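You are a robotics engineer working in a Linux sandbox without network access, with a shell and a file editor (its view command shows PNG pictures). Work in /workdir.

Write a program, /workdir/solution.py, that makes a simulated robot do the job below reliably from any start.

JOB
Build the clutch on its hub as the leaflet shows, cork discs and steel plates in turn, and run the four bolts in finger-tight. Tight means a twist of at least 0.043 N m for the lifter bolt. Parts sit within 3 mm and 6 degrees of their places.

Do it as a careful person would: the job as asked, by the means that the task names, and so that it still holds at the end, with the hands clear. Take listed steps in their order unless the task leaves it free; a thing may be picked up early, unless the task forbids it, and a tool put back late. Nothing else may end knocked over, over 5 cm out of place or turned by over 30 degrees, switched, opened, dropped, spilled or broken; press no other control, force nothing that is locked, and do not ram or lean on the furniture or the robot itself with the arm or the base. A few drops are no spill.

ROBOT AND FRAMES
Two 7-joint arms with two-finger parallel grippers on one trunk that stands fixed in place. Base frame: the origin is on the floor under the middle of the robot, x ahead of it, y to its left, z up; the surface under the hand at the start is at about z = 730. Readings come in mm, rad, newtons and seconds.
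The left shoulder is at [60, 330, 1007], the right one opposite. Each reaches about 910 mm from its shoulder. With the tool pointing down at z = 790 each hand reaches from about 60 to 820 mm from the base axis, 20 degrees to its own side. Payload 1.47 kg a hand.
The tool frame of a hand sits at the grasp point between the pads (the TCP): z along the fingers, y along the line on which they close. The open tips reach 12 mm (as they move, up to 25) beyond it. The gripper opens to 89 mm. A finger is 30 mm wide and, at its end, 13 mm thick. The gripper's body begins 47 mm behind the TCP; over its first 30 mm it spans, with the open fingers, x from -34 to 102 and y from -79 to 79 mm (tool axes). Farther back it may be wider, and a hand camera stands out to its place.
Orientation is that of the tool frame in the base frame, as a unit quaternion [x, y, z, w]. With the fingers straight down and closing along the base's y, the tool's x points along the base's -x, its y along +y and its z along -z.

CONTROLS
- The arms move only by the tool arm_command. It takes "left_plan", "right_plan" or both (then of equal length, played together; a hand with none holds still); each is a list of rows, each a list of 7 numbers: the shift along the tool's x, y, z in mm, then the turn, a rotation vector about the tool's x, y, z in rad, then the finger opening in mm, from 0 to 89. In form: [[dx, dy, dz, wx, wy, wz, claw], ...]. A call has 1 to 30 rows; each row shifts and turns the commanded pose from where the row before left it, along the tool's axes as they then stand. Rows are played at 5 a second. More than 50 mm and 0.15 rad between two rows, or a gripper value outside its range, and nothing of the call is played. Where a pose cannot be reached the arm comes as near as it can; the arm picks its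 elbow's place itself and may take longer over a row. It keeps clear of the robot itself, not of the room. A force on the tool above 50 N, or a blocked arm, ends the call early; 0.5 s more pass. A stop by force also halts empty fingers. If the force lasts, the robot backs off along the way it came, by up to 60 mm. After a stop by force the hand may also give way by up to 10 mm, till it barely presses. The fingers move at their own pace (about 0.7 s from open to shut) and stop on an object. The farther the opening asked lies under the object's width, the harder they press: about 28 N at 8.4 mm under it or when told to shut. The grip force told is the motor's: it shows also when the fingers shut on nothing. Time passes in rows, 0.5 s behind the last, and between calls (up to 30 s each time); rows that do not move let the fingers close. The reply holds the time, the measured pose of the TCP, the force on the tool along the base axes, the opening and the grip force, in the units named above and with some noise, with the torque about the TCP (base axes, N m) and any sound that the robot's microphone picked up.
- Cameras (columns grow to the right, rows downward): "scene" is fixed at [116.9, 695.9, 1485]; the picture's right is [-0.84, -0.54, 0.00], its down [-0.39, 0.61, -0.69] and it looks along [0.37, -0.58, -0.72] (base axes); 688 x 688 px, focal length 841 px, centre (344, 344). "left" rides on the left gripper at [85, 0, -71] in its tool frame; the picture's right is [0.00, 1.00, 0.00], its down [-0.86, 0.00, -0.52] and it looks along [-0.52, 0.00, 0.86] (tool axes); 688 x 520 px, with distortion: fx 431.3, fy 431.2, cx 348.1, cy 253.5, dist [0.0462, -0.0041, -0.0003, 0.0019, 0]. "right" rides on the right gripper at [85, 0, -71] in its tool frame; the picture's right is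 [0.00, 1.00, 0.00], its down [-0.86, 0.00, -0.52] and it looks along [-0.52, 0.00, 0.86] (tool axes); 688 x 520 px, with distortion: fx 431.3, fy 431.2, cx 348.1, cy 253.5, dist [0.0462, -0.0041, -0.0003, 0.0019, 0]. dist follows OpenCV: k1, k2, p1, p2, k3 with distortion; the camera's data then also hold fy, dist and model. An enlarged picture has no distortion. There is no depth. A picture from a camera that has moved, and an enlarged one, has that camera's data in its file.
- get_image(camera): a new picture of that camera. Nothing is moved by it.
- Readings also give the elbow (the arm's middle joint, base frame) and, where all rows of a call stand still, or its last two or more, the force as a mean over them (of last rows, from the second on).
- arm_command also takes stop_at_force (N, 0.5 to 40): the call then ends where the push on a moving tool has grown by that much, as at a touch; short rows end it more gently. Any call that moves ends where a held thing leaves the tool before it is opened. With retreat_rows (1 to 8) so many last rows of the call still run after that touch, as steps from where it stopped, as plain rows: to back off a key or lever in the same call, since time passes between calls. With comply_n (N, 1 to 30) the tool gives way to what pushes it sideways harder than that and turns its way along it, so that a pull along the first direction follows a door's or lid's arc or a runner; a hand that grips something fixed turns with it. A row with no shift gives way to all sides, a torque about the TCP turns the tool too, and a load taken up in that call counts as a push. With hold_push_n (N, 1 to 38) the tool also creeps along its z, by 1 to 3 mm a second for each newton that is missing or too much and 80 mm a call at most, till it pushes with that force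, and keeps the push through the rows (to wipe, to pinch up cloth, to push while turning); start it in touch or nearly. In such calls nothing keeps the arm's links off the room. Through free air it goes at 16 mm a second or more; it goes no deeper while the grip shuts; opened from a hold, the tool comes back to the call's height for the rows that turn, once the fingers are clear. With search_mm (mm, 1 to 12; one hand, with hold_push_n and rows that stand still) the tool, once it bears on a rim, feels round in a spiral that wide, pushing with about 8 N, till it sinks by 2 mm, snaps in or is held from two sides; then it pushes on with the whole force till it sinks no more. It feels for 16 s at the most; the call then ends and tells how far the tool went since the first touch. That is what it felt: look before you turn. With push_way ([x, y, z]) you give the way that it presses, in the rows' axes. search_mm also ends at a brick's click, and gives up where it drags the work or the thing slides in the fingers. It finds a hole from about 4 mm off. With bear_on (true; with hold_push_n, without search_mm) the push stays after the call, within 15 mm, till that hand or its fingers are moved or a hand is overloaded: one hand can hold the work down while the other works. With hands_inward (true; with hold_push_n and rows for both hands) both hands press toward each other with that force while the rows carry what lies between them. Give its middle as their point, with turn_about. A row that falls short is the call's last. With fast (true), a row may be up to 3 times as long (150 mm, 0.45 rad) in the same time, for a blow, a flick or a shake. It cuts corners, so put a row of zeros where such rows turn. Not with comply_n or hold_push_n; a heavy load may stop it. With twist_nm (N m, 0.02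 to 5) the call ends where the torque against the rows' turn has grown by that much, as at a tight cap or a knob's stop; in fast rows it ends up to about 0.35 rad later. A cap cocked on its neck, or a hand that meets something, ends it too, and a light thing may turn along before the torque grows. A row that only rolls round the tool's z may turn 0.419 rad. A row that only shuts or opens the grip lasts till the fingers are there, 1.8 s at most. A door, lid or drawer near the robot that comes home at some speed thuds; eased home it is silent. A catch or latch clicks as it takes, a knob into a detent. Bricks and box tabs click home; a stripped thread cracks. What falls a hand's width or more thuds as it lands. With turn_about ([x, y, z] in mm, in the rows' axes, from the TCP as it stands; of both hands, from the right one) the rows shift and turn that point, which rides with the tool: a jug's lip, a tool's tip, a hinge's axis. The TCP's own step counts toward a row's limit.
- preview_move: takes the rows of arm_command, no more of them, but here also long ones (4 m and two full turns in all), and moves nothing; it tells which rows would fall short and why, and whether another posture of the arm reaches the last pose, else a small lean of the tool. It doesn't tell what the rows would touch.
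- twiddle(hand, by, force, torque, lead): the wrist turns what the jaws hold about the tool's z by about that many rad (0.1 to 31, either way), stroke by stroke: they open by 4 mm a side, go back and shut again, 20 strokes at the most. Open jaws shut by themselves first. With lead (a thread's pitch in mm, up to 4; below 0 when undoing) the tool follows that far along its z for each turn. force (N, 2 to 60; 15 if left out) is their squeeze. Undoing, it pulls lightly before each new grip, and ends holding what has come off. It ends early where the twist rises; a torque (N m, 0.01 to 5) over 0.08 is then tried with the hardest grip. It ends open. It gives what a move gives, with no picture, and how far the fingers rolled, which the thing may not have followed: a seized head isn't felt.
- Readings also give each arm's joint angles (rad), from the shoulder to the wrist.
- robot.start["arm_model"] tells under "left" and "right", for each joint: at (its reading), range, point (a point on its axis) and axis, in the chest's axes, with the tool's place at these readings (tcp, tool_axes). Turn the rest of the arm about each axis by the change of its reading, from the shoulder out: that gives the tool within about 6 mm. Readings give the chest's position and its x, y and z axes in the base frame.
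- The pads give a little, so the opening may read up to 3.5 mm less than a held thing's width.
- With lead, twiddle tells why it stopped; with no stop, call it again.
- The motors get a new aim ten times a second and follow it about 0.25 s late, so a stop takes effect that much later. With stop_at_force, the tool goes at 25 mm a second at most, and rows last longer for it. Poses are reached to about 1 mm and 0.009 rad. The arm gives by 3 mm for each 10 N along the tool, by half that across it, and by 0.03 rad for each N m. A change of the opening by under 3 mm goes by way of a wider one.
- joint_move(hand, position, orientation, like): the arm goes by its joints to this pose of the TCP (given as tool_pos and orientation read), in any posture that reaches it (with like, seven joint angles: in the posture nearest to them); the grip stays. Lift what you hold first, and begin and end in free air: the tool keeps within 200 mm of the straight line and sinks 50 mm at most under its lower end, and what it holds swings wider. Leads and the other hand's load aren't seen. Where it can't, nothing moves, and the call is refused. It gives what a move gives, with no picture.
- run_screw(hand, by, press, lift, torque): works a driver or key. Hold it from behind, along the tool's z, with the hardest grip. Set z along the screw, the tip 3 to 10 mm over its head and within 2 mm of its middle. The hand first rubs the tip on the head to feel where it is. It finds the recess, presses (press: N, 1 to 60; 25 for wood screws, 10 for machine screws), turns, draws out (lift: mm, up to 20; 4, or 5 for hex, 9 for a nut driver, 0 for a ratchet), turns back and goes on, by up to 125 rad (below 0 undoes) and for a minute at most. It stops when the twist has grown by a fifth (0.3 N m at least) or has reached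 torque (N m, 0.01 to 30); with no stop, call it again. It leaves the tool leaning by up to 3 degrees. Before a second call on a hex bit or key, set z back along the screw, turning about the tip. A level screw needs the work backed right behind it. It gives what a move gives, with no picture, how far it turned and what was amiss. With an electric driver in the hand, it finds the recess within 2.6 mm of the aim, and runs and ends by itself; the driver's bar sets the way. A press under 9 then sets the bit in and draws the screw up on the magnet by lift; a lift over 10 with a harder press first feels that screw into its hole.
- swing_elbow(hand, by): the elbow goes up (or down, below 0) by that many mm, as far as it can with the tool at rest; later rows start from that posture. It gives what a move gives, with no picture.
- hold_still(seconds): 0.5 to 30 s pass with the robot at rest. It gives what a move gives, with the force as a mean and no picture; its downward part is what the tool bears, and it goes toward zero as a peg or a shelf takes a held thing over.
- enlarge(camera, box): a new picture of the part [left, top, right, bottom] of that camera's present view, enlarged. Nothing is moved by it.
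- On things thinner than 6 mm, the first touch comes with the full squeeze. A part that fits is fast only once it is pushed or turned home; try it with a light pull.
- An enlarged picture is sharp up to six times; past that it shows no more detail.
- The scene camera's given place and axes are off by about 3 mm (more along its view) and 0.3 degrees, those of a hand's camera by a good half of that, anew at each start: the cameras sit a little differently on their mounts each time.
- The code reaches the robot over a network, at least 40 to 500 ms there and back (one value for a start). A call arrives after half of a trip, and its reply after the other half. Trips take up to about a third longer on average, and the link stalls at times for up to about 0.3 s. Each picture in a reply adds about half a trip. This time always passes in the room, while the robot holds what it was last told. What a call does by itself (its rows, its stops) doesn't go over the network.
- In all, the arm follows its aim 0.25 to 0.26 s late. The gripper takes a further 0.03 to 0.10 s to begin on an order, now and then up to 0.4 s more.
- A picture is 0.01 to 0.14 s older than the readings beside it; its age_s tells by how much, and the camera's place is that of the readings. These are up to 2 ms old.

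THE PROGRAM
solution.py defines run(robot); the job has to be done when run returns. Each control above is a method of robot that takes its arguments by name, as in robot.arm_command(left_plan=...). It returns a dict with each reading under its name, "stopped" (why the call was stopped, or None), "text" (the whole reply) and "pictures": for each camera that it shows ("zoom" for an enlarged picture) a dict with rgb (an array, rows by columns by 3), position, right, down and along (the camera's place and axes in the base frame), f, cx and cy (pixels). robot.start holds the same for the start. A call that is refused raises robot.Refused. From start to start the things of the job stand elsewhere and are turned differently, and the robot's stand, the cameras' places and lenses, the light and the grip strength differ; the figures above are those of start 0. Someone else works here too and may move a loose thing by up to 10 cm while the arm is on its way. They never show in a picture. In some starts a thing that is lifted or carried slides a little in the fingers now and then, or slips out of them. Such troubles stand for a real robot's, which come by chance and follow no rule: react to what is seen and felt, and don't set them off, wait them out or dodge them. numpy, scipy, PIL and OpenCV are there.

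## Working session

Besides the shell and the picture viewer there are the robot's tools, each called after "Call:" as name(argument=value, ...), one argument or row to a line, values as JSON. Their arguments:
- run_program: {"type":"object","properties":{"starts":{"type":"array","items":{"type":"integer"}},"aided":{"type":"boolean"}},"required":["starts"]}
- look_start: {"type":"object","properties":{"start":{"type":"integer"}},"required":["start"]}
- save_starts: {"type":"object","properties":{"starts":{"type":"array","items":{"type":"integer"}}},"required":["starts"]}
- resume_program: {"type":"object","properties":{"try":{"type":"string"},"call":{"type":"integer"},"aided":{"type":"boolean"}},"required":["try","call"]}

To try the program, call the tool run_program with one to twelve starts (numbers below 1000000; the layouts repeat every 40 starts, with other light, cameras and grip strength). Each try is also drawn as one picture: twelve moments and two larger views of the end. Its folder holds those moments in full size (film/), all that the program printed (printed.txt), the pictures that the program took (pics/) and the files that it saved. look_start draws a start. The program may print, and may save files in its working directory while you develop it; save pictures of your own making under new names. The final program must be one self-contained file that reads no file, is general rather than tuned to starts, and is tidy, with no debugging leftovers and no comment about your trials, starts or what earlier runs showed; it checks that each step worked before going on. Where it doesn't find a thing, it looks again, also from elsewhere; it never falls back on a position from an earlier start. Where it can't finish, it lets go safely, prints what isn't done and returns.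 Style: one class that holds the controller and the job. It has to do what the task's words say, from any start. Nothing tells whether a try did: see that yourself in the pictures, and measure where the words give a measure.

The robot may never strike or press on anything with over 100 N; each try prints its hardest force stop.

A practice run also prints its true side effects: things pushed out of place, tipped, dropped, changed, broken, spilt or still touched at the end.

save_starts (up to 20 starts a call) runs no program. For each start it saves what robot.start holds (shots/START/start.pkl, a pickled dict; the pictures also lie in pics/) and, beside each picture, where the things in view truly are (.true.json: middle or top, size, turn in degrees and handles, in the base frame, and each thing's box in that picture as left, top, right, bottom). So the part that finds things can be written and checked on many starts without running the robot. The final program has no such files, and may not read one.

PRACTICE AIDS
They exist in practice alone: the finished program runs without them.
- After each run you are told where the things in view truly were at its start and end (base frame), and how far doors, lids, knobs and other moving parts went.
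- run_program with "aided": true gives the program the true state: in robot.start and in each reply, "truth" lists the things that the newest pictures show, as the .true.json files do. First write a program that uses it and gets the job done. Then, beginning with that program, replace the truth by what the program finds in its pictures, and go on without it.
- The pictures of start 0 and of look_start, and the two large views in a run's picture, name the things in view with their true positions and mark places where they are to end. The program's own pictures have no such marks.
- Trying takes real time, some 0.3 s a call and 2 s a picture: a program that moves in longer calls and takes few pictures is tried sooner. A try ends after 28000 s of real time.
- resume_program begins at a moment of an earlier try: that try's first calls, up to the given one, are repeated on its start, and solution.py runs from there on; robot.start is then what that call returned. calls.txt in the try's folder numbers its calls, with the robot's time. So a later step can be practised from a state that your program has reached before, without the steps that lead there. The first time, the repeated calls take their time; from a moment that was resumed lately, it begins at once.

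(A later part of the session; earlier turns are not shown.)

View /workdir/runs/062_start89/film.png

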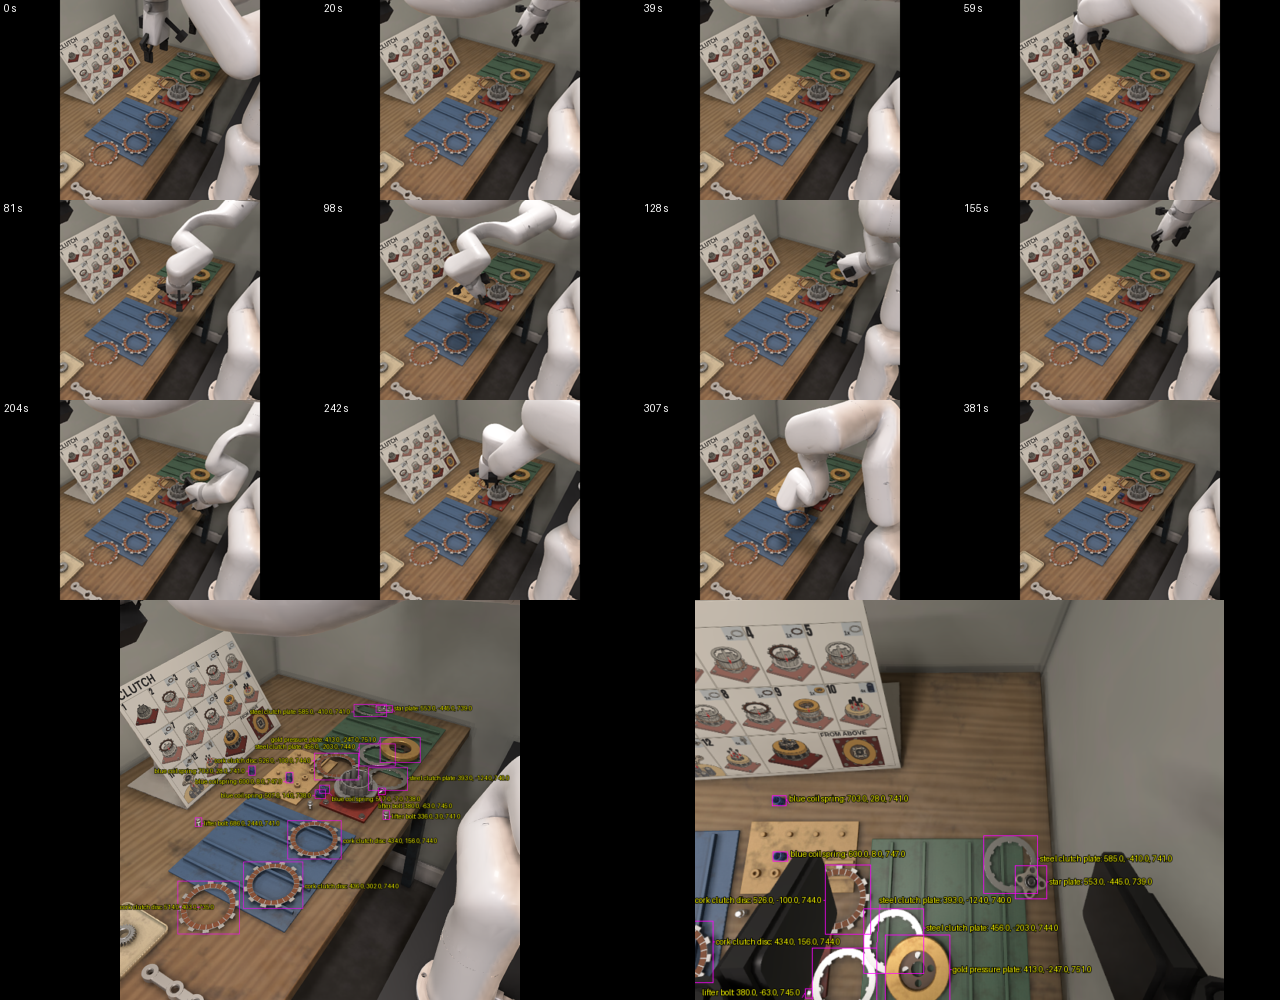

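```bash
cd /workdir; wc -l src/*; cat src/a_base.py src/b_shapes.py
```

```text
   113 src/a_base.py
   127 src/b_shapes.py
   268 src/c_fit.py
   117 src/d_hand.py
   203 src/e_room.py
   170 src/f_hint.py
   140 src/m_core.py
   180 src/n_travel.py
   159 src/o_find.py
   294 src/p_handle.py
   306 src/q_job.py
  2077 total
"""Builds a multi-plate clutch on its hub with two arms and their hand cameras.

Lengths are in mm, angles in radians unless a name or a docstring says degrees.
A pose is a pair (position, rotation matrix).
"""
from bisect import bisect
from functools import partial
from itertools import chain, islice, product
from operator import attrgetter, itemgetter
from types import SimpleNamespace as Record

import cv2
import numpy as np
from scipy.spatial.distance import cdist
from scipy.spatial.transform import Rotation

HANDS = ("left", "right")
RINGS, ROUND, SLIM = ("cork", "steel"), ("cork", "steel", "gold"), ("spring", "bolt")
UP = np.array([0.0, 0.0, 1.0])
FINGERS_DOWN = np.diag([-1.0, 1.0, -1.0])
TABLE = 730.0
BOARD_TOP, RIB_TOP = TABLE + 6, TABLE + 13
CRUISE = TABLE + 115
HOVER = 15.0
RELEASE = 5.5
ROLL = 23.0
FINGER_TIGHT = 0.1
OVERVIEW, CLOSE_VIEW = 390.0, 250.0
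LIKELY = 0.4
DRAW_BACK = 45.0
WORK_AREA = np.array([(-140.0, -465.0), (420.0, 520.0)])


# ---------------------------------------------------------------- geometry

def without(things, thing):
    return [other for other in things if other is not thing]


def other_than(hand):
    return HANDS[1 - HANDS.index(hand)]


def unit(v):
    v = np.asarray(v, float)
    return v / np.maximum(norm(v), 1e-9)[..., None]


def norm(v):
    return np.sqrt(np.einsum("...i,...i->...", v, v))


def turn(vector):
    """Rotation matrix of a rotation vector."""
    return cv2.Rodrigues(np.array(vector, float))[0]


def turn_of(matrix):
    return cv2.Rodrigues(matrix)[0].ravel()


def about_x(degrees):
    return turn([np.radians(degrees), 0, 0])


def about_y(degrees):
    return turn([0, np.radians(degrees), 0])


def about_z(degrees):
    return turn([0, 0, np.radians(degrees)])


def swing(start, end):
    """The shortest rotation that takes one direction to another."""
    axis = np.cross(unit(start), unit(end))
    if norm(axis) < 1e-9:
        axis = np.cross(unit(start), [0.6, 0.8, 0.0]) * 1e-8
    return turn(unit(axis * 1e6) * np.arctan2(norm(axis), unit(start) @ unit(end)))


def degrees_between(a, b):
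    return np.degrees(np.arccos(np.clip(unit(a) @ unit(b), -1, 1)))


def wrap(value, period=360.0):
    return (value + period / 2) % period - period / 2


def heading(v):
    """Degrees from the x axis to a vector, seen from above."""
    return np.degrees(np.arctan2(v[1], v[0]))


def spoke(degrees):
    a = np.radians(degrees)
    return np.stack([np.cos(a), np.sin(a), 0 * a], -1)


def to_world(pose, points):
    return np.asarray(points, float) @ pose[1].T + pose[0]


def to_local(pose, points):
    return (np.asarray(points, float) - pose[0]) @ pose[1]


def compose(outer, inner):
    return to_world(outer, inner[0]), outer[1] @ inner[1]


def inverse(pose):
    return -pose[1].T @ pose[0], pose[1].T


# ------------------------------------------------------------------ shapes
# A shape has its origin under its middle and z along its axis. It is a set of
# edge points (place, tangent, normal of the wall, +1 for an upper edge or -1
# for a lower one, 1 if the edge looks the same at any turn about z) and a set
# of tubes (x, y, inner radius, outer radius, bottom, top) that hide edges.

def arc(radius, degrees, centre=(0, 0), hole=False):
    """Points of a circle at the given angles, with the normals of its wall."""
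    way = spoke(np.asarray(degrees, float).ravel())
    return way * radius + [*centre, 0], -way if hole else way


def circle(radius, count, centre=(0, 0), hole=False):
    return arc(radius, (np.arange(count) + 0.5) * 360 / count, centre, hole)


def repeated(points, normals, count, first=0.0):
    turns = [about_z(first + 360 / count * k) for k in range(count)]
    flat = [np.c_[np.array(a, float), np.zeros(len(a))] for a in (points, normals)]
    return tuple(np.vstack([a @ t.T for t in turns]) for a in flat)


def edge(contour, z, side=1, is_round=False):
    points, normals = contour
    tags = np.tile([side, is_round], (len(points), 1))
    return np.c_[points + z * UP, np.cross(UP, normals), normals, tags]


def wall(contour, bottom, top, is_round=False):
    return np.vstack([edge(contour, top, 1, is_round), edge(contour, bottom, -1, is_round)])


def shape(edges, tubes, period, flanks=()):
    tubes = np.array(tubes, float)
    return Record(edges=np.vstack(edges), tubes=tubes, period=period, flanks=flanks,
                  radius=(norm(tubes[:, :2]) + tubes[:, 3]).max(), height=tubes[:, 5].max())


def twelfths(*offsets):
    return np.add.outer(np.arange(12) * 30.0, offsets)


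def teeth(root, tip, width):
    """Tips and flanks of twelve square teeth."""
    way, half, middle = np.sign(tip - root), width / 2, (root + tip) / 2
    return repeated([(tip, -half / 2), (tip, half / 2), (middle, -half), (middle, half)],
                    [(way, 0), (way, 0), (0, -1), (0, 1)], 12)


def star_rim():
    half = np.array([(20.4, 5), (22.2, 9), (23.2, 14.3), (22.5, 18.7)])
    slant = spoke(np.array([-25.0, -21, 0, 22]))[:, :2]
    return repeated([(19, 0), *half, (21.1, 21.1), *half[:, ::-1]],
                    [(1, 0), *slant, (0.707, 0.707), *slant[:, ::-1]], 4)


def hub_shape():
    sides = ([(58.6, y) for y in range(-60, 61, 15)], [(x, 68.4) for x in range(-48, 49, 16)])
    edges = [wall(circle(51.8, 60), FLANGE_TOP - 4, FLANGE_TOP, True),
             edge(circle(36.1, 48), DRUM_TOP, 1, True),
             edge(circle(34.2, 48, hole=True), DRUM_TOP, 1, True),
             edge(repeated(sides[0], [(1, 0)] * len(sides[0]), 2), 0),
             edge(repeated(sides[1], [(0, 1)] * len(sides[1]), 2), 0)]
    edges += [edge(circle(3.15, 12, p, hole=True), POST_TOP) for p in POSTS]
    posts = [(*p, 0, 5, 30, POST_TOP) for p in POSTS]
    tubes = [(0, 0, 0, 51.8, FLANGE_TOP - 4, FLANGE_TOP), (0, 0, 34.2, 36.1, FLANGE_TOP, DRUM_TOP),
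             (0, 0, 34.2, 39, FLANGE_TOP, DRUM_TOP - 6), (0, 0, 0, 25, 0, FLANGE_TOP),
             *[(*screw, 0, 7.5, 0, 5.5) for screw in SCREWS]]
    return shape(edges, tubes + posts, 180, [(*p, 5, DRUM_TOP + 2, POST_TOP - 2) for p in POSTS])


def bolt_shape():
    corners = [[*(5.77 * spoke(angle) + z * UP), *UP, *spoke(angle + slant), 0, 0]
               for angle in np.arange(30.0, 360, 60) for z, slant in ((15.5, -25), (16.7, 25), (17.9, -25), (19.1, 25))]
    edges = [edge(circle(4.45, 16), 21, 1, True), wall(circle(7, 28), 13, 14.15, True),
             edge(circle(2.8, 14), 0.9, -1, True), corners,
             edge(repeated([(5, -1.73), (5, 0), (5, 1.73)], [(1, 0)] * 3, 6), 20.4)]
    return shape(edges, [(0, 0, 0, 3, 0, 13), (0, 0, 0, 7, 13, 14.15), (0, 0, 0, 5.2, 14.15, 20.4)], 60,
                 [(0, 0, 2.8, 1, 12)])


def coil(turns=5.5, end=0.9, rise=2.05, radius=6.8, low=1.08):
    """The middle of a spring's wire; the coils at its ends lie closer."""
    along = np.linspace(0, turns, int(turns * 64))
    heights = np.interp(along, [0, end, turns - end, turns], [low, low + rise, 22 - low - rise, 22 - low])
    return radius * spoke(360 * along) + heights[:, None] * UP


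COIL, WIRE = coil(), 1.06
POST = 14.85
POSTS = [(POST, POST), (-POST, -POST), (-POST, POST), (POST, -POST)]
SCREWS = list(product((-48, 48), (-58, 58)))
FLANGE, CORK_TEETH, FLANGE_TOP, DRUM_TOP, POST_TOP = 51.8, 57.0, 26.0, 51.8, 71.6
BASE_SIZE, BASE_TOP, BOLT_SEAT = np.array([58.6, 68.4]), TABLE + 8, 61.7
STEPS = [*[(RINGS[k % 2], (0, 0, FLANGE_TOP - 0.2 + 2.22 * k)) for k in range(7)], ("gold", (0, 0, 41.8)),
         *[("spring", (*post, 46.0)) for post in POSTS], ("star", (0, 0, 68.2)), *[("bolt", (*post, 68.0)) for post in POSTS]]
NAMES = {"cork": "cork disc", "steel": "steel plate", "gold": "pressure plate", "spring": "spring",
         "star": "star plate", "bolt": "bolt"}
SHAPES = {
    "hub": hub_shape(),
    "posts": shape([edge(circle(3.15, 24, p, hole=True), POST_TOP) for p in POSTS],
                   [(*p, 0, 5, 30, POST_TOP) for p in POSTS], 90),
    "cork": shape([edge(arc(50.7, twelfths(3.5, 11, 19, 26.5)), 3, 1, True),
                   edge(circle(40.7, 48, hole=True), 3, 1, True),
                   edge(circle(40.05, 48, hole=True), 2.1, 1, True),
                   edge(circle(40.05, 48, hole=True), 0.7, -1, True),
                   edge(teeth(52, 57, 11.2), 2.3)],
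                  [(0, 0, 40.1, 51, 0, 3)], 30),
    "steel": shape([wall(circle(51.1, 72), 0, 2, True),
                    wall(arc(40.2, twelfths(8, 15, 22), hole=True), 0, 2, True),
                    edge(teeth(40.2, 37.3, 6.2), 2)],
                   [(0, 0, 40.2, 51.1, 0, 2)], 30),
    "gold": shape([edge(circle(51.5, 60), 13.4, 1, True), edge(circle(52.9, 60), 12, 1, True),
                   edge(circle(52.9, 60), 1, -1, True),
                   edge(circle(29.7, 40, hole=True), 12.6, 1, True),
                   edge(circle(11.3, 20, hole=True), 3.4, 1, True),
                   *[edge(circle(5.5, 12, p, hole=True), 3.4) for p in POSTS]],
                  [(0, 0, 29.3, 53, 0, 12.4), (0, 0, 11.3, 30, 0, 3.4)], 90),
    "star": shape([wall(star_rim(), 0.4, 4.7),
                   edge(circle(10.45, 28), 7.5, 1, True), edge(circle(7, 20), 7.5, 1, True),
                   *[edge(circle(5.5, 12, p, hole=True), 5) for p in POSTS]],
                  [(0, 0, 5, 13, 0, 7.7), *[(*p, 5.5, 8.5, 0, 5) for p in POSTS]], 90),
    "spring": shape([wall(circle(6.85, 24), 1.8, 20.2, True)], [(0, 0, 5.7, 8, 0, 22)], 360),
    "bolt": bolt_shape(),
}
```

```bash
cd /workdir; cat src/q_job.py
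```

```text
    # --------------------------------------------------------- clearing a way

    def free_spots(self, radius, near):
        """Places on the bench with room for a part, flat ones close to a point first."""
        taken = footprint(np.vstack([skin(thing) for thing in [self.hub, *self.loose]]), 6) | ~self.area
        room, flat = (CELL * cv2.distanceTransform(np.uint8(mask), cv2.DIST_L2, 3)[::8, ::8] for mask in (~taken, self.plain))
        cost = norm(GRID[::8, ::8] - near[:2]) / 100 + 3 * (flat < radius) + np.maximum(0, radius + 50 - room) / 10
        fits = room > radius + 15
        return GRID[::8, ::8][fits][np.argsort(cost[fits])]

    def parking_poses(self, hand):
        """Poses that hold the load over free spots, as nearly as may be the way it will rest there."""
        load, obstacles = self.load[hand], self.obstacles(hand)

        def unrest(lean):
            axes = hand_axes(0, lean) @ load.held[1]
            tip = tipping(load.kind, axes)
            return norm(tip) + 0.15 * (abs((turn(tip) @ axes)[2, 2]) < 0.8)

        axes = hand_axes(0, min(range(-30, 56), key=unrest))
        tip = tipping(load.kind, axes @ load.held[1])
        axes = turn(tip * (norm(tip) < 0.2)) @ axes
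        height = TABLE + 3 - self.lowest(hand, (np.zeros(3), axes))
        for spot in self.free_spots(SHAPES[load.kind].radius, (self.aim[hand][0] + self.hub.pose[0]) / 2)[:120:3]:
            poses = [compose((np.r_[spot, height], about_z(yaw)), (-axes @ load.held[0] * [1, 1, 0], axes))
                     for yaw in range(0, 360, 30)]
            strains = [(self.strain(hand, pose, obstacles, 0.5), pose) for pose in poses
                       if self.room(pose, obstacles, load.width + 9, floor=RIB_TOP) > 5]
            yield from (pose for _, pose in sorted((pair for pair in strains if pair[0] is not None), key=itemgetter(0)))

    def let_go_at(self, hand, tool):
        """The load as it will rest once it is let go at a pose of the tool."""
        load = self.load[hand]
        origin, axes = compose(tool, load.held)
        centre = UP * SHAPES[load.kind].height / 2
        rest = turn(tipping(load.kind, axes)) @ axes
        origin = origin + axes @ centre - rest @ centre
        origin[2] = self.ground[cells_of(origin)][0] - (SURFACES[load.kind] @ rest[2]).min()
        return Record(kind=load.kind, pose=(origin, rest), failures=0, doubt=spread(2, 3, 5, 3))

    def is_handy(self, thing):
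        """Whether a thing can be taken with ease from where it lies straight to the hub."""
        return thing.kind not in SLIM or getattr(self.best_grip(thing), "total", np.inf) < 5

    def park(self, hand):
        """Sets the load down on a free spot of the bench, or failing that where it is."""
        opening = self.load[hand].width + 9
        handy = (pose for pose in islice(self.parking_poses(hand), 24) if self.is_handy(self.let_go_at(hand, pose)))
        any(self.travel(hand, (position + 18 * UP, axes)) or self.has_lost(hand)
            for position, axes in islice(chain(handy, self.parking_poses(hand)), 6))
        if self.holds(hand):
            self.shift(hand, (TABLE - 1 - self.lowest(hand, self.aim[hand])) * UP, 1.5, stop_at_force=2.5)
        self.loose.append(self.let_go_at(hand, self.tool(hand)))
        log('PARKED', desc(self.loose[-1]), 'z', self.aim[hand][1][:, 2], self.holds(hand))  #D
        self.let_go(hand, opening)
        self.shift(hand, 30 * UP, 6)

    def shove_choices(self, thing):
        """The shoves that an arm can give a thing, each with its hand and its cost."""
        obstacles = self.surroundings(thing)
        near = obstacles[norm(obstacles[:, :3] - middle(thing)) < 260]
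        shoves = sorted(shoves_for(thing, near, self.hub), key=lambda shove: shove.cost + 3 * self.tries_at(shove.start))
        for shove in shoves:
            position, axes = shove.start
            stops = [(position + offset, axes) for offset in
                     (*np.outer(np.linspace(0, shove.length, 8), shove.way), *np.outer((-20, -DRAW_BACK), axes[:, 2]))]
            if all(self.room(stop, near, shove.opening, floor=BASE_TOP + 2) > 0.7 for stop in stops):
                for hand in HANDS:
                    strains = [self.strain(hand, stop, obstacles) for stop in (stops[0], stops[7], self.lifted(hand, stops[-1]))]
                    if None not in strains:
                        yield shove.cost + 3 * self.tries_at(shove.start) + 0.5 * max(strains), hand, shove

    def shove(self, thing):
        """Pushes a thing with the side of a finger to where it can be gripped; tells whether it got at it."""
        for _, hand, shove in sorted(islice(self.shove_choices(thing), 12), key=itemgetter(0))[:5]:
            position, axes = shove.start
            log('SHOVE', hand, desc(thing), 'rel', middle(thing) - self.hub.pose[0], 'way', shove.way, shove.length, 'z', axes[:, 2], 'cost %.1f' % shove.cost)  #D
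            self.tried.append(shove.start)
            self.make_way_for(hand)
            self.set_claw(hand, shove.opening)
            if not self.travel(hand, (position - DRAW_BACK * axes[:, 2], axes)):
                continue
            if norm(position - self.hub.pose[0]) < 130:
                position = position + self.see_hub(hand, self.look(hand))[0].pose[0] - self.hub.pose[0]
            if not self.slide(hand, (position, axes), 3, stop_at_force=4):
                self.shift(hand, -1.5 * axes[:, 2], 2)
            if norm(self.aim[hand][0] - position) < 7:
                self.shift(hand, shove.length * shove.way, 3, stop_at_force=12)
                log('  shoved', self.aim[hand][0] - position)  #D
                thing.pose = (thing.pose[0] + shove.way * ((self.aim[hand][0] - position) @ shove.way - 5), thing.pose[1])
                self.shift(hand, -3 * shove.way, 3)
            self.shift(hand, -DRAW_BACK * axes[:, 2], 6, stop_at_force=12)
            thing.failures = 0
            self.look_at(thing)
            return True
        log('NO SHOVE', desc(thing))  #D
        return False

    def clear_round_hub(self):
        """Moves the small parts that are close to the hub away from it, while it is still bare."""
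        known = dict.fromkeys(SLIM, len(POSTS))
        for _ in range(20):
            for kind in SLIM:
                self.search(kind, known[kind])
                known[kind] = min(known[kind], len(self.of_kind(kind)))
            close = [thing for thing in self.loose
                     if thing.kind not in ROUND and self.off_axis(thing) < CORK_TEETH + 9 and thing.failures < 10]
            if not close:
                break
            hand = self.take(max(close, key=lambda thing: self.off_axis(thing) - 3 * thing.failures))
            if hand:
                self.park(hand)

    # --------------------------------------------------------------- fetching

    def off_axis(self, thing):
        return norm((middle(thing) - self.hub.pose[0])[:2])

    def look_at(self, thing):
        """Takes stock close to a thing; tells whether it is still there."""
        place = middle(thing)
        if thing.kind in SLIM and self.off_axis(thing) < FLANGE + 6 and self.height_of(thing) < FLANGE_TOP:
            self.peek_under(heading(place - self.hub.pose[0]))
        else:
            self.inspect(place, CLOSE_VIEW)
        if any(other is thing for other in self.loose):
            return True
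        if not any(norm(middle(other) - place) < 40 for other in self.of_kind(thing.kind)):
            self.inspect(place, OVERVIEW)
        return False

    def is_on_hub(self, thing):
        return self.height_of(thing) > FLANGE_TOP - 2

    def effort(self, thing):
        """How hard a part is to take; one that is left on the hub comes before all others."""
        return (8 * any(lies_on(other, thing) for other in self.loose) - 3 * any(lies_on(thing, other) for other in self.loose)
                - 1000 * self.is_on_hub(thing) + thing.failures + self.off_axis(thing) / 200)

    def top_of_pile(self, thing):
        for _ in range(4):
            thing = next((other for other in self.loose if lies_on(other, thing)), thing)
        return thing

    def take(self, wanted):
        """One go at a part or at what lies on it, by a grip or else a shove; gives the hand that holds it, or None."""
        if not self.look_at(wanted):
            return None
        thing = self.top_of_pile(wanted)
        grip = self.best_grip(thing)
        thing.failures += 1
        if (grip is None or thing.failures > 3 and thing.kind not in ROUND) and self.shove(thing):
            return None
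        if grip is None and thing is not wanted:
            thing, grip = wanted, self.best_grip(wanted)
        if grip is None:
            wanted.failures += 5
        elif self.pick_up(thing, grip):
            self.load[grip.hand].final = grip.final
            return grip.hand
        return None

    def fetch(self, kind):
        """Picks up a part of a kind so that it can be fitted; gives the hand that holds it, or None."""
        for _ in range(20):
            if not self.search(kind, 1):
                break
            hand = self.take(min(self.of_kind(kind), key=self.effort))
            if hand and self.load[hand].kind == kind and self.load[hand].final:
                return hand
            if hand:
                self.park(hand)
        return None

    # --------------------------------------------------------------- building

    def see_on_hub(self, hand, kind, place):
        """The part that has been let go over a place, with its pose taken against the hub, or None."""
        if not self.view_from(hand, self.hub.pose[0] + DRUM_TOP * UP, 220, (62, 72, 52)):
            return None
        points = skin(self.hub)
        view = self.look(hand, points[points[:, 2] > BASE_TOP + 15], 10)
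        seat = Record(kind=kind, pose=compose(self.hub.pose, place))
        hub = fit(view, "hub", self.hub.pose, spread(1.5, 1.5, 0.3, 0.3), [seat, *self.built])
        rises = np.arange(0, (DRUM_TOP if kind in RINGS else POST_TOP) + 4 - place[0][2], 6)
        found = max((fit(view, kind, compose(hub.pose, (place[0] + rise * UP, place[1])), spread(1, 3, 4, 2),
                         [hub], kind == "spring") for rise in rises), key=attrgetter("score"))
        log('RESULT', desc(found), to_local(hub.pose, found.pose[0]), 'for', place[0], 'hub %.2f' % hub.score)  #D
        found.pose, found.failures = compose(self.hub.pose, compose(inverse(hub.pose), found.pose)), 0
        return found if found.score > LIKELY else None

    def misfit(self, part, place):
        """How far a part is from its place: sideways and upward in mm, tilt and twist in degrees."""
        offset, axes = compose(inverse(compose(self.hub.pose, place)), part.pose)
        twist = 0 if part.kind in SLIM else wrap(heading(axes[:, 0]), SHAPES[part.kind].period)
        return np.array([norm(offset[:2]), offset[2], degrees_between(axes[:, 2], UP), twist])

    def settle(self, hand, part, twist):
        """Presses lightly on both sides of a disc or plate on the drum and turns it back by its twist.

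        One finger meets its high side first and draws it outward, off the rim of the drum.
        """
        self.set_claw(hand, 85)
        high = heading(-part.pose[1][:, 2])
        obstacles, over = self.obstacles(hand), self.hub.pose[0] + (DRUM_TOP + 14 + tip_reach(85)) * UP
        poses = [(over, hand_axes(high + side + aside, 0)) for aside, side in product((0, 25, -25), (90, -90))]
        if any(self.travel(hand, pose) for pose in poses if self.strain(hand, pose, obstacles) is not None):
            self.shift(hand, (self.height_of(part) - DRUM_TOP - 14) * UP, 2, stop_at_force=3)
            x, y, _ = 0.5 * spoke(high) @ self.aim[hand][1]
            rolls = [np.radians(twist) / 4] * 4 if abs(twist) > 2.5 else [0.04, -0.04, -0.04, 0.04]
            rows = [(x, y, 0)] * 3 + [(0, 0, roll) for roll in rolls] + [(-x, -y, 0)] * 3
            self.play(hand, [[dx, dy, 0, 0, 0, roll, 85] for dx, dy, roll in rows], hold_push_n=3)
            self.shift(hand, (over[2] - self.aim[hand][0][2]) * UP, 5)

    def seat(self, hand, kind, place):
        """Checks the part that has been let go and helps it down; tells whether it is in its place."""
        for attempt in range(7):
            part = self.see_on_hub(hand, kind, place) or self.see_on_hub(hand, kind, place)
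            if part is None:
                return False
            miss = self.misfit(part, place)
            if (abs(miss) < (2.4, 2.2, 4.5, 4.5)).all():
                self.built.append(part)
                return True
            log('MISFIT', miss)  #D
            if miss[1] < -2.2 and kind in RINGS:
                return False
            if kind not in RINGS or miss[0] > 4 or attempt == 6:
                break
            self.settle(hand, part, miss[3])
        part.doubt = spread(1.5, 1.5, 2, 2)
        self.loose.append(part)
        return False

    def tighten(self, hand, place):
        """Runs in the bolt that has been let go in its post; tells whether it is there."""
        bolt = Record(kind="bolt", pose=compose(self.hub.pose, place), seen=False, tight=False)
        self.built.append(bolt)
        for worker in (hand, hand, other_than(hand)):
            self.make_way_for(worker)
            bolt.tight = self.run_in(worker, bolt)
            if bolt.tight:
                break
        if not bolt.seen:
            self.built.pop()
        return bolt.seen

    def add_part(self, kind, position):
        """Fetches a part and fits it; tells whether it is in its place."""
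        for _ in range(8):
            hand = self.fetch(kind)
            if hand is None:
                return False
            turned = self.put_on(hand, position)
            if turned is None and self.holds(hand):
                self.setbacks.append((hand, kind))
                self.park(hand)
                continue
            spot = to_world(self.tool(hand), self.load[hand].held[0])
            if self.has_lost(hand): log('LOST', kind, spot, 'rel', spot - self.hub.pose[0])  #D
            self.let_go(hand, self.load[hand].width + RELEASE)
            self.shift(hand, 25 * UP, 8)
            over_hub = turned is not None and norm((spot - self.hub.pose[0])[:2]) < FLANGE
            if over_hub and (self.tighten(hand, turned) if kind == "bolt" else self.seat(hand, kind, turned)):
                return True
            self.inspect(np.r_[spot[:2], TABLE], 330)
        return False

    def build(self):
        """Builds the clutch; gives what is not done, or None."""
        for hand in HANDS:
            self.swing_to(hand, self.ready_pose(hand), self.posture(hand, self.ready_pose(hand)))
            self.set_claw(hand, WIDE_OPEN)
            self.calibrate(hand)
        if not self.find_hub():
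            return "the hub was not found, so nothing is built"
        self.survey()
        for t in sorted(self.loose, key=attrgetter('kind')): log('LOOSE', middle(t), desc(t))  #D
        log('CLEAR', self.state['t'])  #D
        self.clear_round_hub()
        return self.follow_leaflet()

    def follow_leaflet(self):
        for number, (kind, position) in list(enumerate(STEPS))[len(self.built):]:
            log('STEP', number, kind, self.state['t'], 'cpu %.0f wall %.0f' % (_time.process_time(), wall()), _WAIT)  #D
            if not self.add_part(kind, position):
                return "these parts are not fitted: " + ", ".join(NAMES[name] for name, _ in STEPS[number:])
        slack = sum(part.kind == "bolt" and not part.tight for part in self.built)
        return f"{slack} of the bolts did not come tight" if slack else None

    def work(self):
        """Does the job, then empties the hands and takes them clear."""
        try:
            undone = self.build()
        except self.robot.Refused as refusal:
            undone = f"the work was broken off with {len(self.built)} of {len(STEPS)} parts fitted ({refusal})"
        for hand in HANDS:
            if self.load[hand]:
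                self.park(hand)
            self.rest(hand)
        print(f"Not done: {undone}." if undone else "The clutch is built and its four bolts are finger-tight.")


def run(robot):
    Clutch(robot).work()
```

```bash
cd /workdir; cat src/e_room.py
```

```text
# ------------------------------------------------------------ room and grips
# Obstacles are rows of x, y, z and a radius.

def surface(model):
    """Points spread over a shape, a few mm apart."""
    points = [model.edges[:, :3]]
    for x, y, inner, outer, bottom, top in model.tubes:
        for radius in np.linspace(inner, outer, int((outer - inner) / 6) + 2):
            levels = int((top - bottom) / 6) + 2 if radius in (inner, outer) else 2
            ring = circle(radius, max(6, int(radius * 1.8)), (x, y))[0]
            points += [ring + z * UP for z in np.linspace(bottom, top, levels)]
    points = np.vstack(points)
    return points[np.unique(np.rint(points / [2, 2, 1]), axis=0, return_index=True)[1]]


SURFACES = {kind: surface(model) for kind, model in SHAPES.items()}
BASE_PLATE = np.mgrid[-56:57:4, -66:67:4, -3:-2].reshape(3, -1).T


def skin(thing):
    return to_world(thing.pose, SURFACES[thing.kind])


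def middle(thing):
    return to_world(thing.pose, UP * SHAPES[thing.kind].height / 2)


def balls(points, radius):
    return np.c_[points, np.full(len(points), radius)]


def box_gaps(boxes, points, radii):
    """For each box, how far the nearest ball is from it; below zero if one is inside."""
    if not len(points):
        return np.full(len(boxes), 99.0)
    outside = np.maximum(boxes[:, None, 0] - points, points - boxes[:, None, 1])
    return (norm(np.maximum(outside, 0)) + np.minimum(outside.max(2), 0) - radii).min(1)


def ball_gap(first, second):
    if not len(first) or not len(second):
        return 99.0
    return (cdist(first[:, :3], second[:, :3]) - first[:, 3:] - second[:, 3]).min()


def arm_balls(points):
    """Balls that fill an arm from the elbow to the wrist."""
    return balls(np.vstack([np.linspace(points[3], points[4], 7), np.linspace(points[4], points[6], 3)[1:]]), 55)


def poses_between(start, end, step):
    """Poses along a straight line, both ends included, at most a step apart."""
    change = change_between(start, end)
    count = int(max(1, np.ceil(norm(change[:3]) / step), np.ceil(norm(change[3:]) / 0.12)))
    return [moved(start, change * k / count) for k in range(count + 1)]


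def hand_axes(yaw, lean):
    """Tool axes; a positive lean raises the camera, and at yaw 180 the camera is ahead."""
    return about_z(yaw) @ about_y(lean) @ FINGERS_DOWN


def make_grip(thing, frame, yaw, lean, point, below, width, cost, across=None, play=7.0, squeeze=None, least=None):
    """A grip on a point, with the fingers reaching so far below it along the frame's z.

    The point lies so far across the pads from their middle; left out, it lies over their lowest corner.
    """
    axes, slant = frame @ hand_axes(yaw, lean), np.radians(abs(lean))
    if across is None:
        across = np.sign(lean) * min(below / (2 * np.sin(slant) + 1e-9) - 16, 0)
        back = (below - (16 - abs(across)) * np.sin(slant)) / np.cos(slant)
    else:
        back = below * np.cos(slant)
    pose = (point - axes @ [across, 0, tip_reach(width) - back], axes)
    return Record(local=compose(inverse(thing.pose), pose), way=frame[:, 2], width=width, cost=cost,
                  opening=width + play, claw=0.0 if squeeze is None else width - squeeze,
                  point=to_local(thing.pose, point), below=below, least=below - 1.2 if least is None else least,
                  floored=False)


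def rim_grips(thing):
    """Pinches across the rim of a disc or plate, with upright fingers or with their corners.

    The farther the fingers reach past the rim, the surer the grip; the last resort is to feel for what lies under it.
    """
    cork, half = thing.kind == "cork", SHAPES[thing.kind].height / 2
    outer = CORK_TEETH if cork else 51.1
    for lean, reach, cost in ((0, 3, 0), (30, 5, 3), (45, 5, 3), (0, 1.7, 3), (45, 2.7, 6), (0, -0.5, 7), (30, -0.5, 12)):
        inner, least = 40.1 if lean else 37.3, max(-0.8, reach - 1.2 - 0.5 * thing.failures)
        for angle, side in product(range(15 if lean and not cork else 0, 360, 30), (-90, 90)):
            point = to_world(thing.pose, spoke(float(angle)) * (inner + outer) / 2 + half * UP)
            grip = make_grip(thing, thing.pose[1], angle + side, lean, point, half + reach, outer - inner, cost,
                             None if lean else 0, squeeze=7.5, least=half + least)
            grip.floored = reach < 0
            yield grip


def plate_grips(thing):
    """Pinches across the raised rim of the pressure plate."""
    for angle, side, (rank, lean) in product(range(0, 360, 15), (-90, 90), enumerate((30, 45))):
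        point = to_world(thing.pose, spoke(float(angle)) * 41 + 9.5 * UP)
        yield make_grip(thing, thing.pose[1], angle + side, lean, point, 4.0, 23.7, rank, least=1.5)


def star_grips(thing):
    """Grips over two sides of the star plate, or over two opposite lobes."""
    point = to_world(thing.pose, 2.5 * UP)
    for yaw, (lean, cost) in product(range(0, 360, 90), ((0, 0), (15, 3), (-15, 4), (30, 4), (45, 5))):
        yield make_grip(thing, thing.pose[1], yaw + 45, lean, point, 2.5 if lean else 2, 59.6, cost + 1, play=8)
        if abs(lean) < 20:
            yield make_grip(thing, thing.pose[1], yaw, lean, point, 3.5 if lean else 2, 46.4, cost, play=8)


def standing_grips(thing):
    """Grips on the upper end of a spring or bolt that stands: its coils, the flats of its head or its shank."""
    head_up = thing.kind == "bolt" and thing.pose[1][2, 2] > 0
    if thing.kind == "spring":
        point, below, width, leans = middle(thing) + 5 * UP, 7, 16, ((30, 0), (15, 1), (42, 2), (0, 3))
    elif head_up:
        point, below, width, leans = to_world(thing.pose, 18.5 * UP), 3.5, 10.5, ((15, 0), (0, 1), (30, 1), (42, 3))
    else:
        point, below, width, leans = to_world(thing.pose, 3.5 * UP), 5, 5.8, ((0, 0), (35, 1), (45, 1))
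    frame = thing.pose[1] if head_up else np.eye(3)
    for yaw in range(0, 360, 15):
        askew = head_up * abs(wrap(yaw - 30, 60)) / 15
        for lean, cost in leans:
            yield make_grip(thing, frame, yaw, lean, point, below, width, cost + askew, play=9)
        for lean, across in ((0, -10), (0, 10), (-10, -10), (10, 10)):
            yield make_grip(thing, frame, yaw, lean, point, min(below, 4.5), width, 4 + askew, across, play=9)


def lying_grips(thing):
    """Grips across a spring or bolt that lies; those from far behind let it be stood on end."""
    spring = thing.kind == "spring"
    for way in thing.pose[1][:, 2] * [[1], [-1]]:
        point, width = (middle(thing) + 3.5 * way, 16) if spring else (to_world(thing.pose, 13.6 * UP), 13.5)
        for lean, across, cost in ((60, None, 0.5), (52, None, 0.5), (45, None, 1.5), (35, None, 2), (20, None, 1),
                                   (-20, None, 2), (0, 0, 0), (0, -9, 1), (0, 9, 1)):
            yield make_grip(thing, np.eye(3), heading(way), lean, point, 5, width, cost, across, play=9.5, least=1)


def stands(thing):
    return abs(thing.pose[1][2, 2]) > 0.8


def grips_on(thing):
    makers = {"cork": rim_grips, "steel": rim_grips, "gold": plate_grips, "star": star_grips}
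    return list(makers.get(thing.kind, standing_grips if stands(thing) else lying_grips)(thing))


def as_load(thing, tool, width):
    """A thing as it sits in a hand; a spring's axis is taken to point toward the hand."""
    held = compose(inverse(tool), thing.pose)
    if thing.kind == "spring" and held[1][2, 2] > 0:
        held = compose(held, (SHAPES["spring"].height * UP, about_y(180)))
    return Record(kind=thing.kind, held=held, width=width)


def tipping(kind, axes):
    """The rotation vector that takes a part with these axes to the nearest way in which it can rest."""
    tilt = degrees_between(axes[:, 2], UP)
    rests = {"spring": (0, 90, 180), "bolt": (0, 72)}.get(kind, (0,))
    return unit(np.cross(UP, axes[:, 2])) * np.radians(min((rest - tilt for rest in rests), key=abs))


def clear_run(thing, way, obstacles):
    """How far a thing has to be pushed one way till it stands free, or None if it meets something first."""
    points, centre = skin(thing), middle(thing)
    radius = norm((points - centre)[:, :2]).max()
    above = obstacles[obstacles[:, 2] + obstacles[:, 3] > points[:, 2].min() + 3.5]
    beside = above[above[:, 2] - above[:, 3] < points[:, 2].max() - 3]
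    for length in np.arange(4.0, 80, 4):
        free, passing = ((norm(group[:, :2] - (centre + length * way)[:2]) - group[:, 3]).min(initial=99.0)
                         for group in (above, beside))
        if passing < min(radius, 8) - 2:
            return None
        if length > 12 and free > radius + 3:
            return length
    return None


def shoves_for(thing, obstacles, hub):
    """Pushes with the side of one slanting finger of the open hand, or of both fingers shut."""
    points, centre = skin(thing), middle(thing)
    on_base = (abs(to_local(hub.pose, centre)[:2]) < BASE_SIZE).all()
    height = (BASE_TOP if on_base else points[:, 2].min() + 1) + 1.5
    for angle in range(0, 360, 10):
        way = spoke(float(angle))
        length = clear_run(thing, way, obstacles)
        if length is None:
            continue
        drops = on_base and (abs(to_local(hub.pose, centre + length * way)[:2]) > BASE_SIZE - 3).any()
        behind = centre - way * (((centre - points) @ way).max() + 20.5)
        for side, flip, bite, (rank, slope) in product((-90, 90), (-1, 1), (8, 6, 4, 2), enumerate((90, 60, 45, 38, 32, 27))):
            ahead, slant, opening = spoke(angle + side + 0.0), np.radians(slope), WIDE_OPEN * (slope < 50)
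            along = ahead * np.cos(slant) - UP * np.sin(slant)
            axes = np.c_[flip * way, np.cross(along, flip * way), along]
            tip = np.r_[(behind + bite * ahead)[:2], height + 9.5 * np.cos(slant) + 1.2 * (slope < 35)]
            start = (tip - axes @ [0, -np.sign(axes[2, 1]) * opening / 2, tip_reach(opening)], axes)
            cost = length / 25 + 0.3 * rank + 0.1 * (7 - bite) ** 2 + 3 * max(0, -way[0]) + 1.5 * drops
            yield Record(start=start, way=way, length=length + 5, opening=opening, cost=cost)
```

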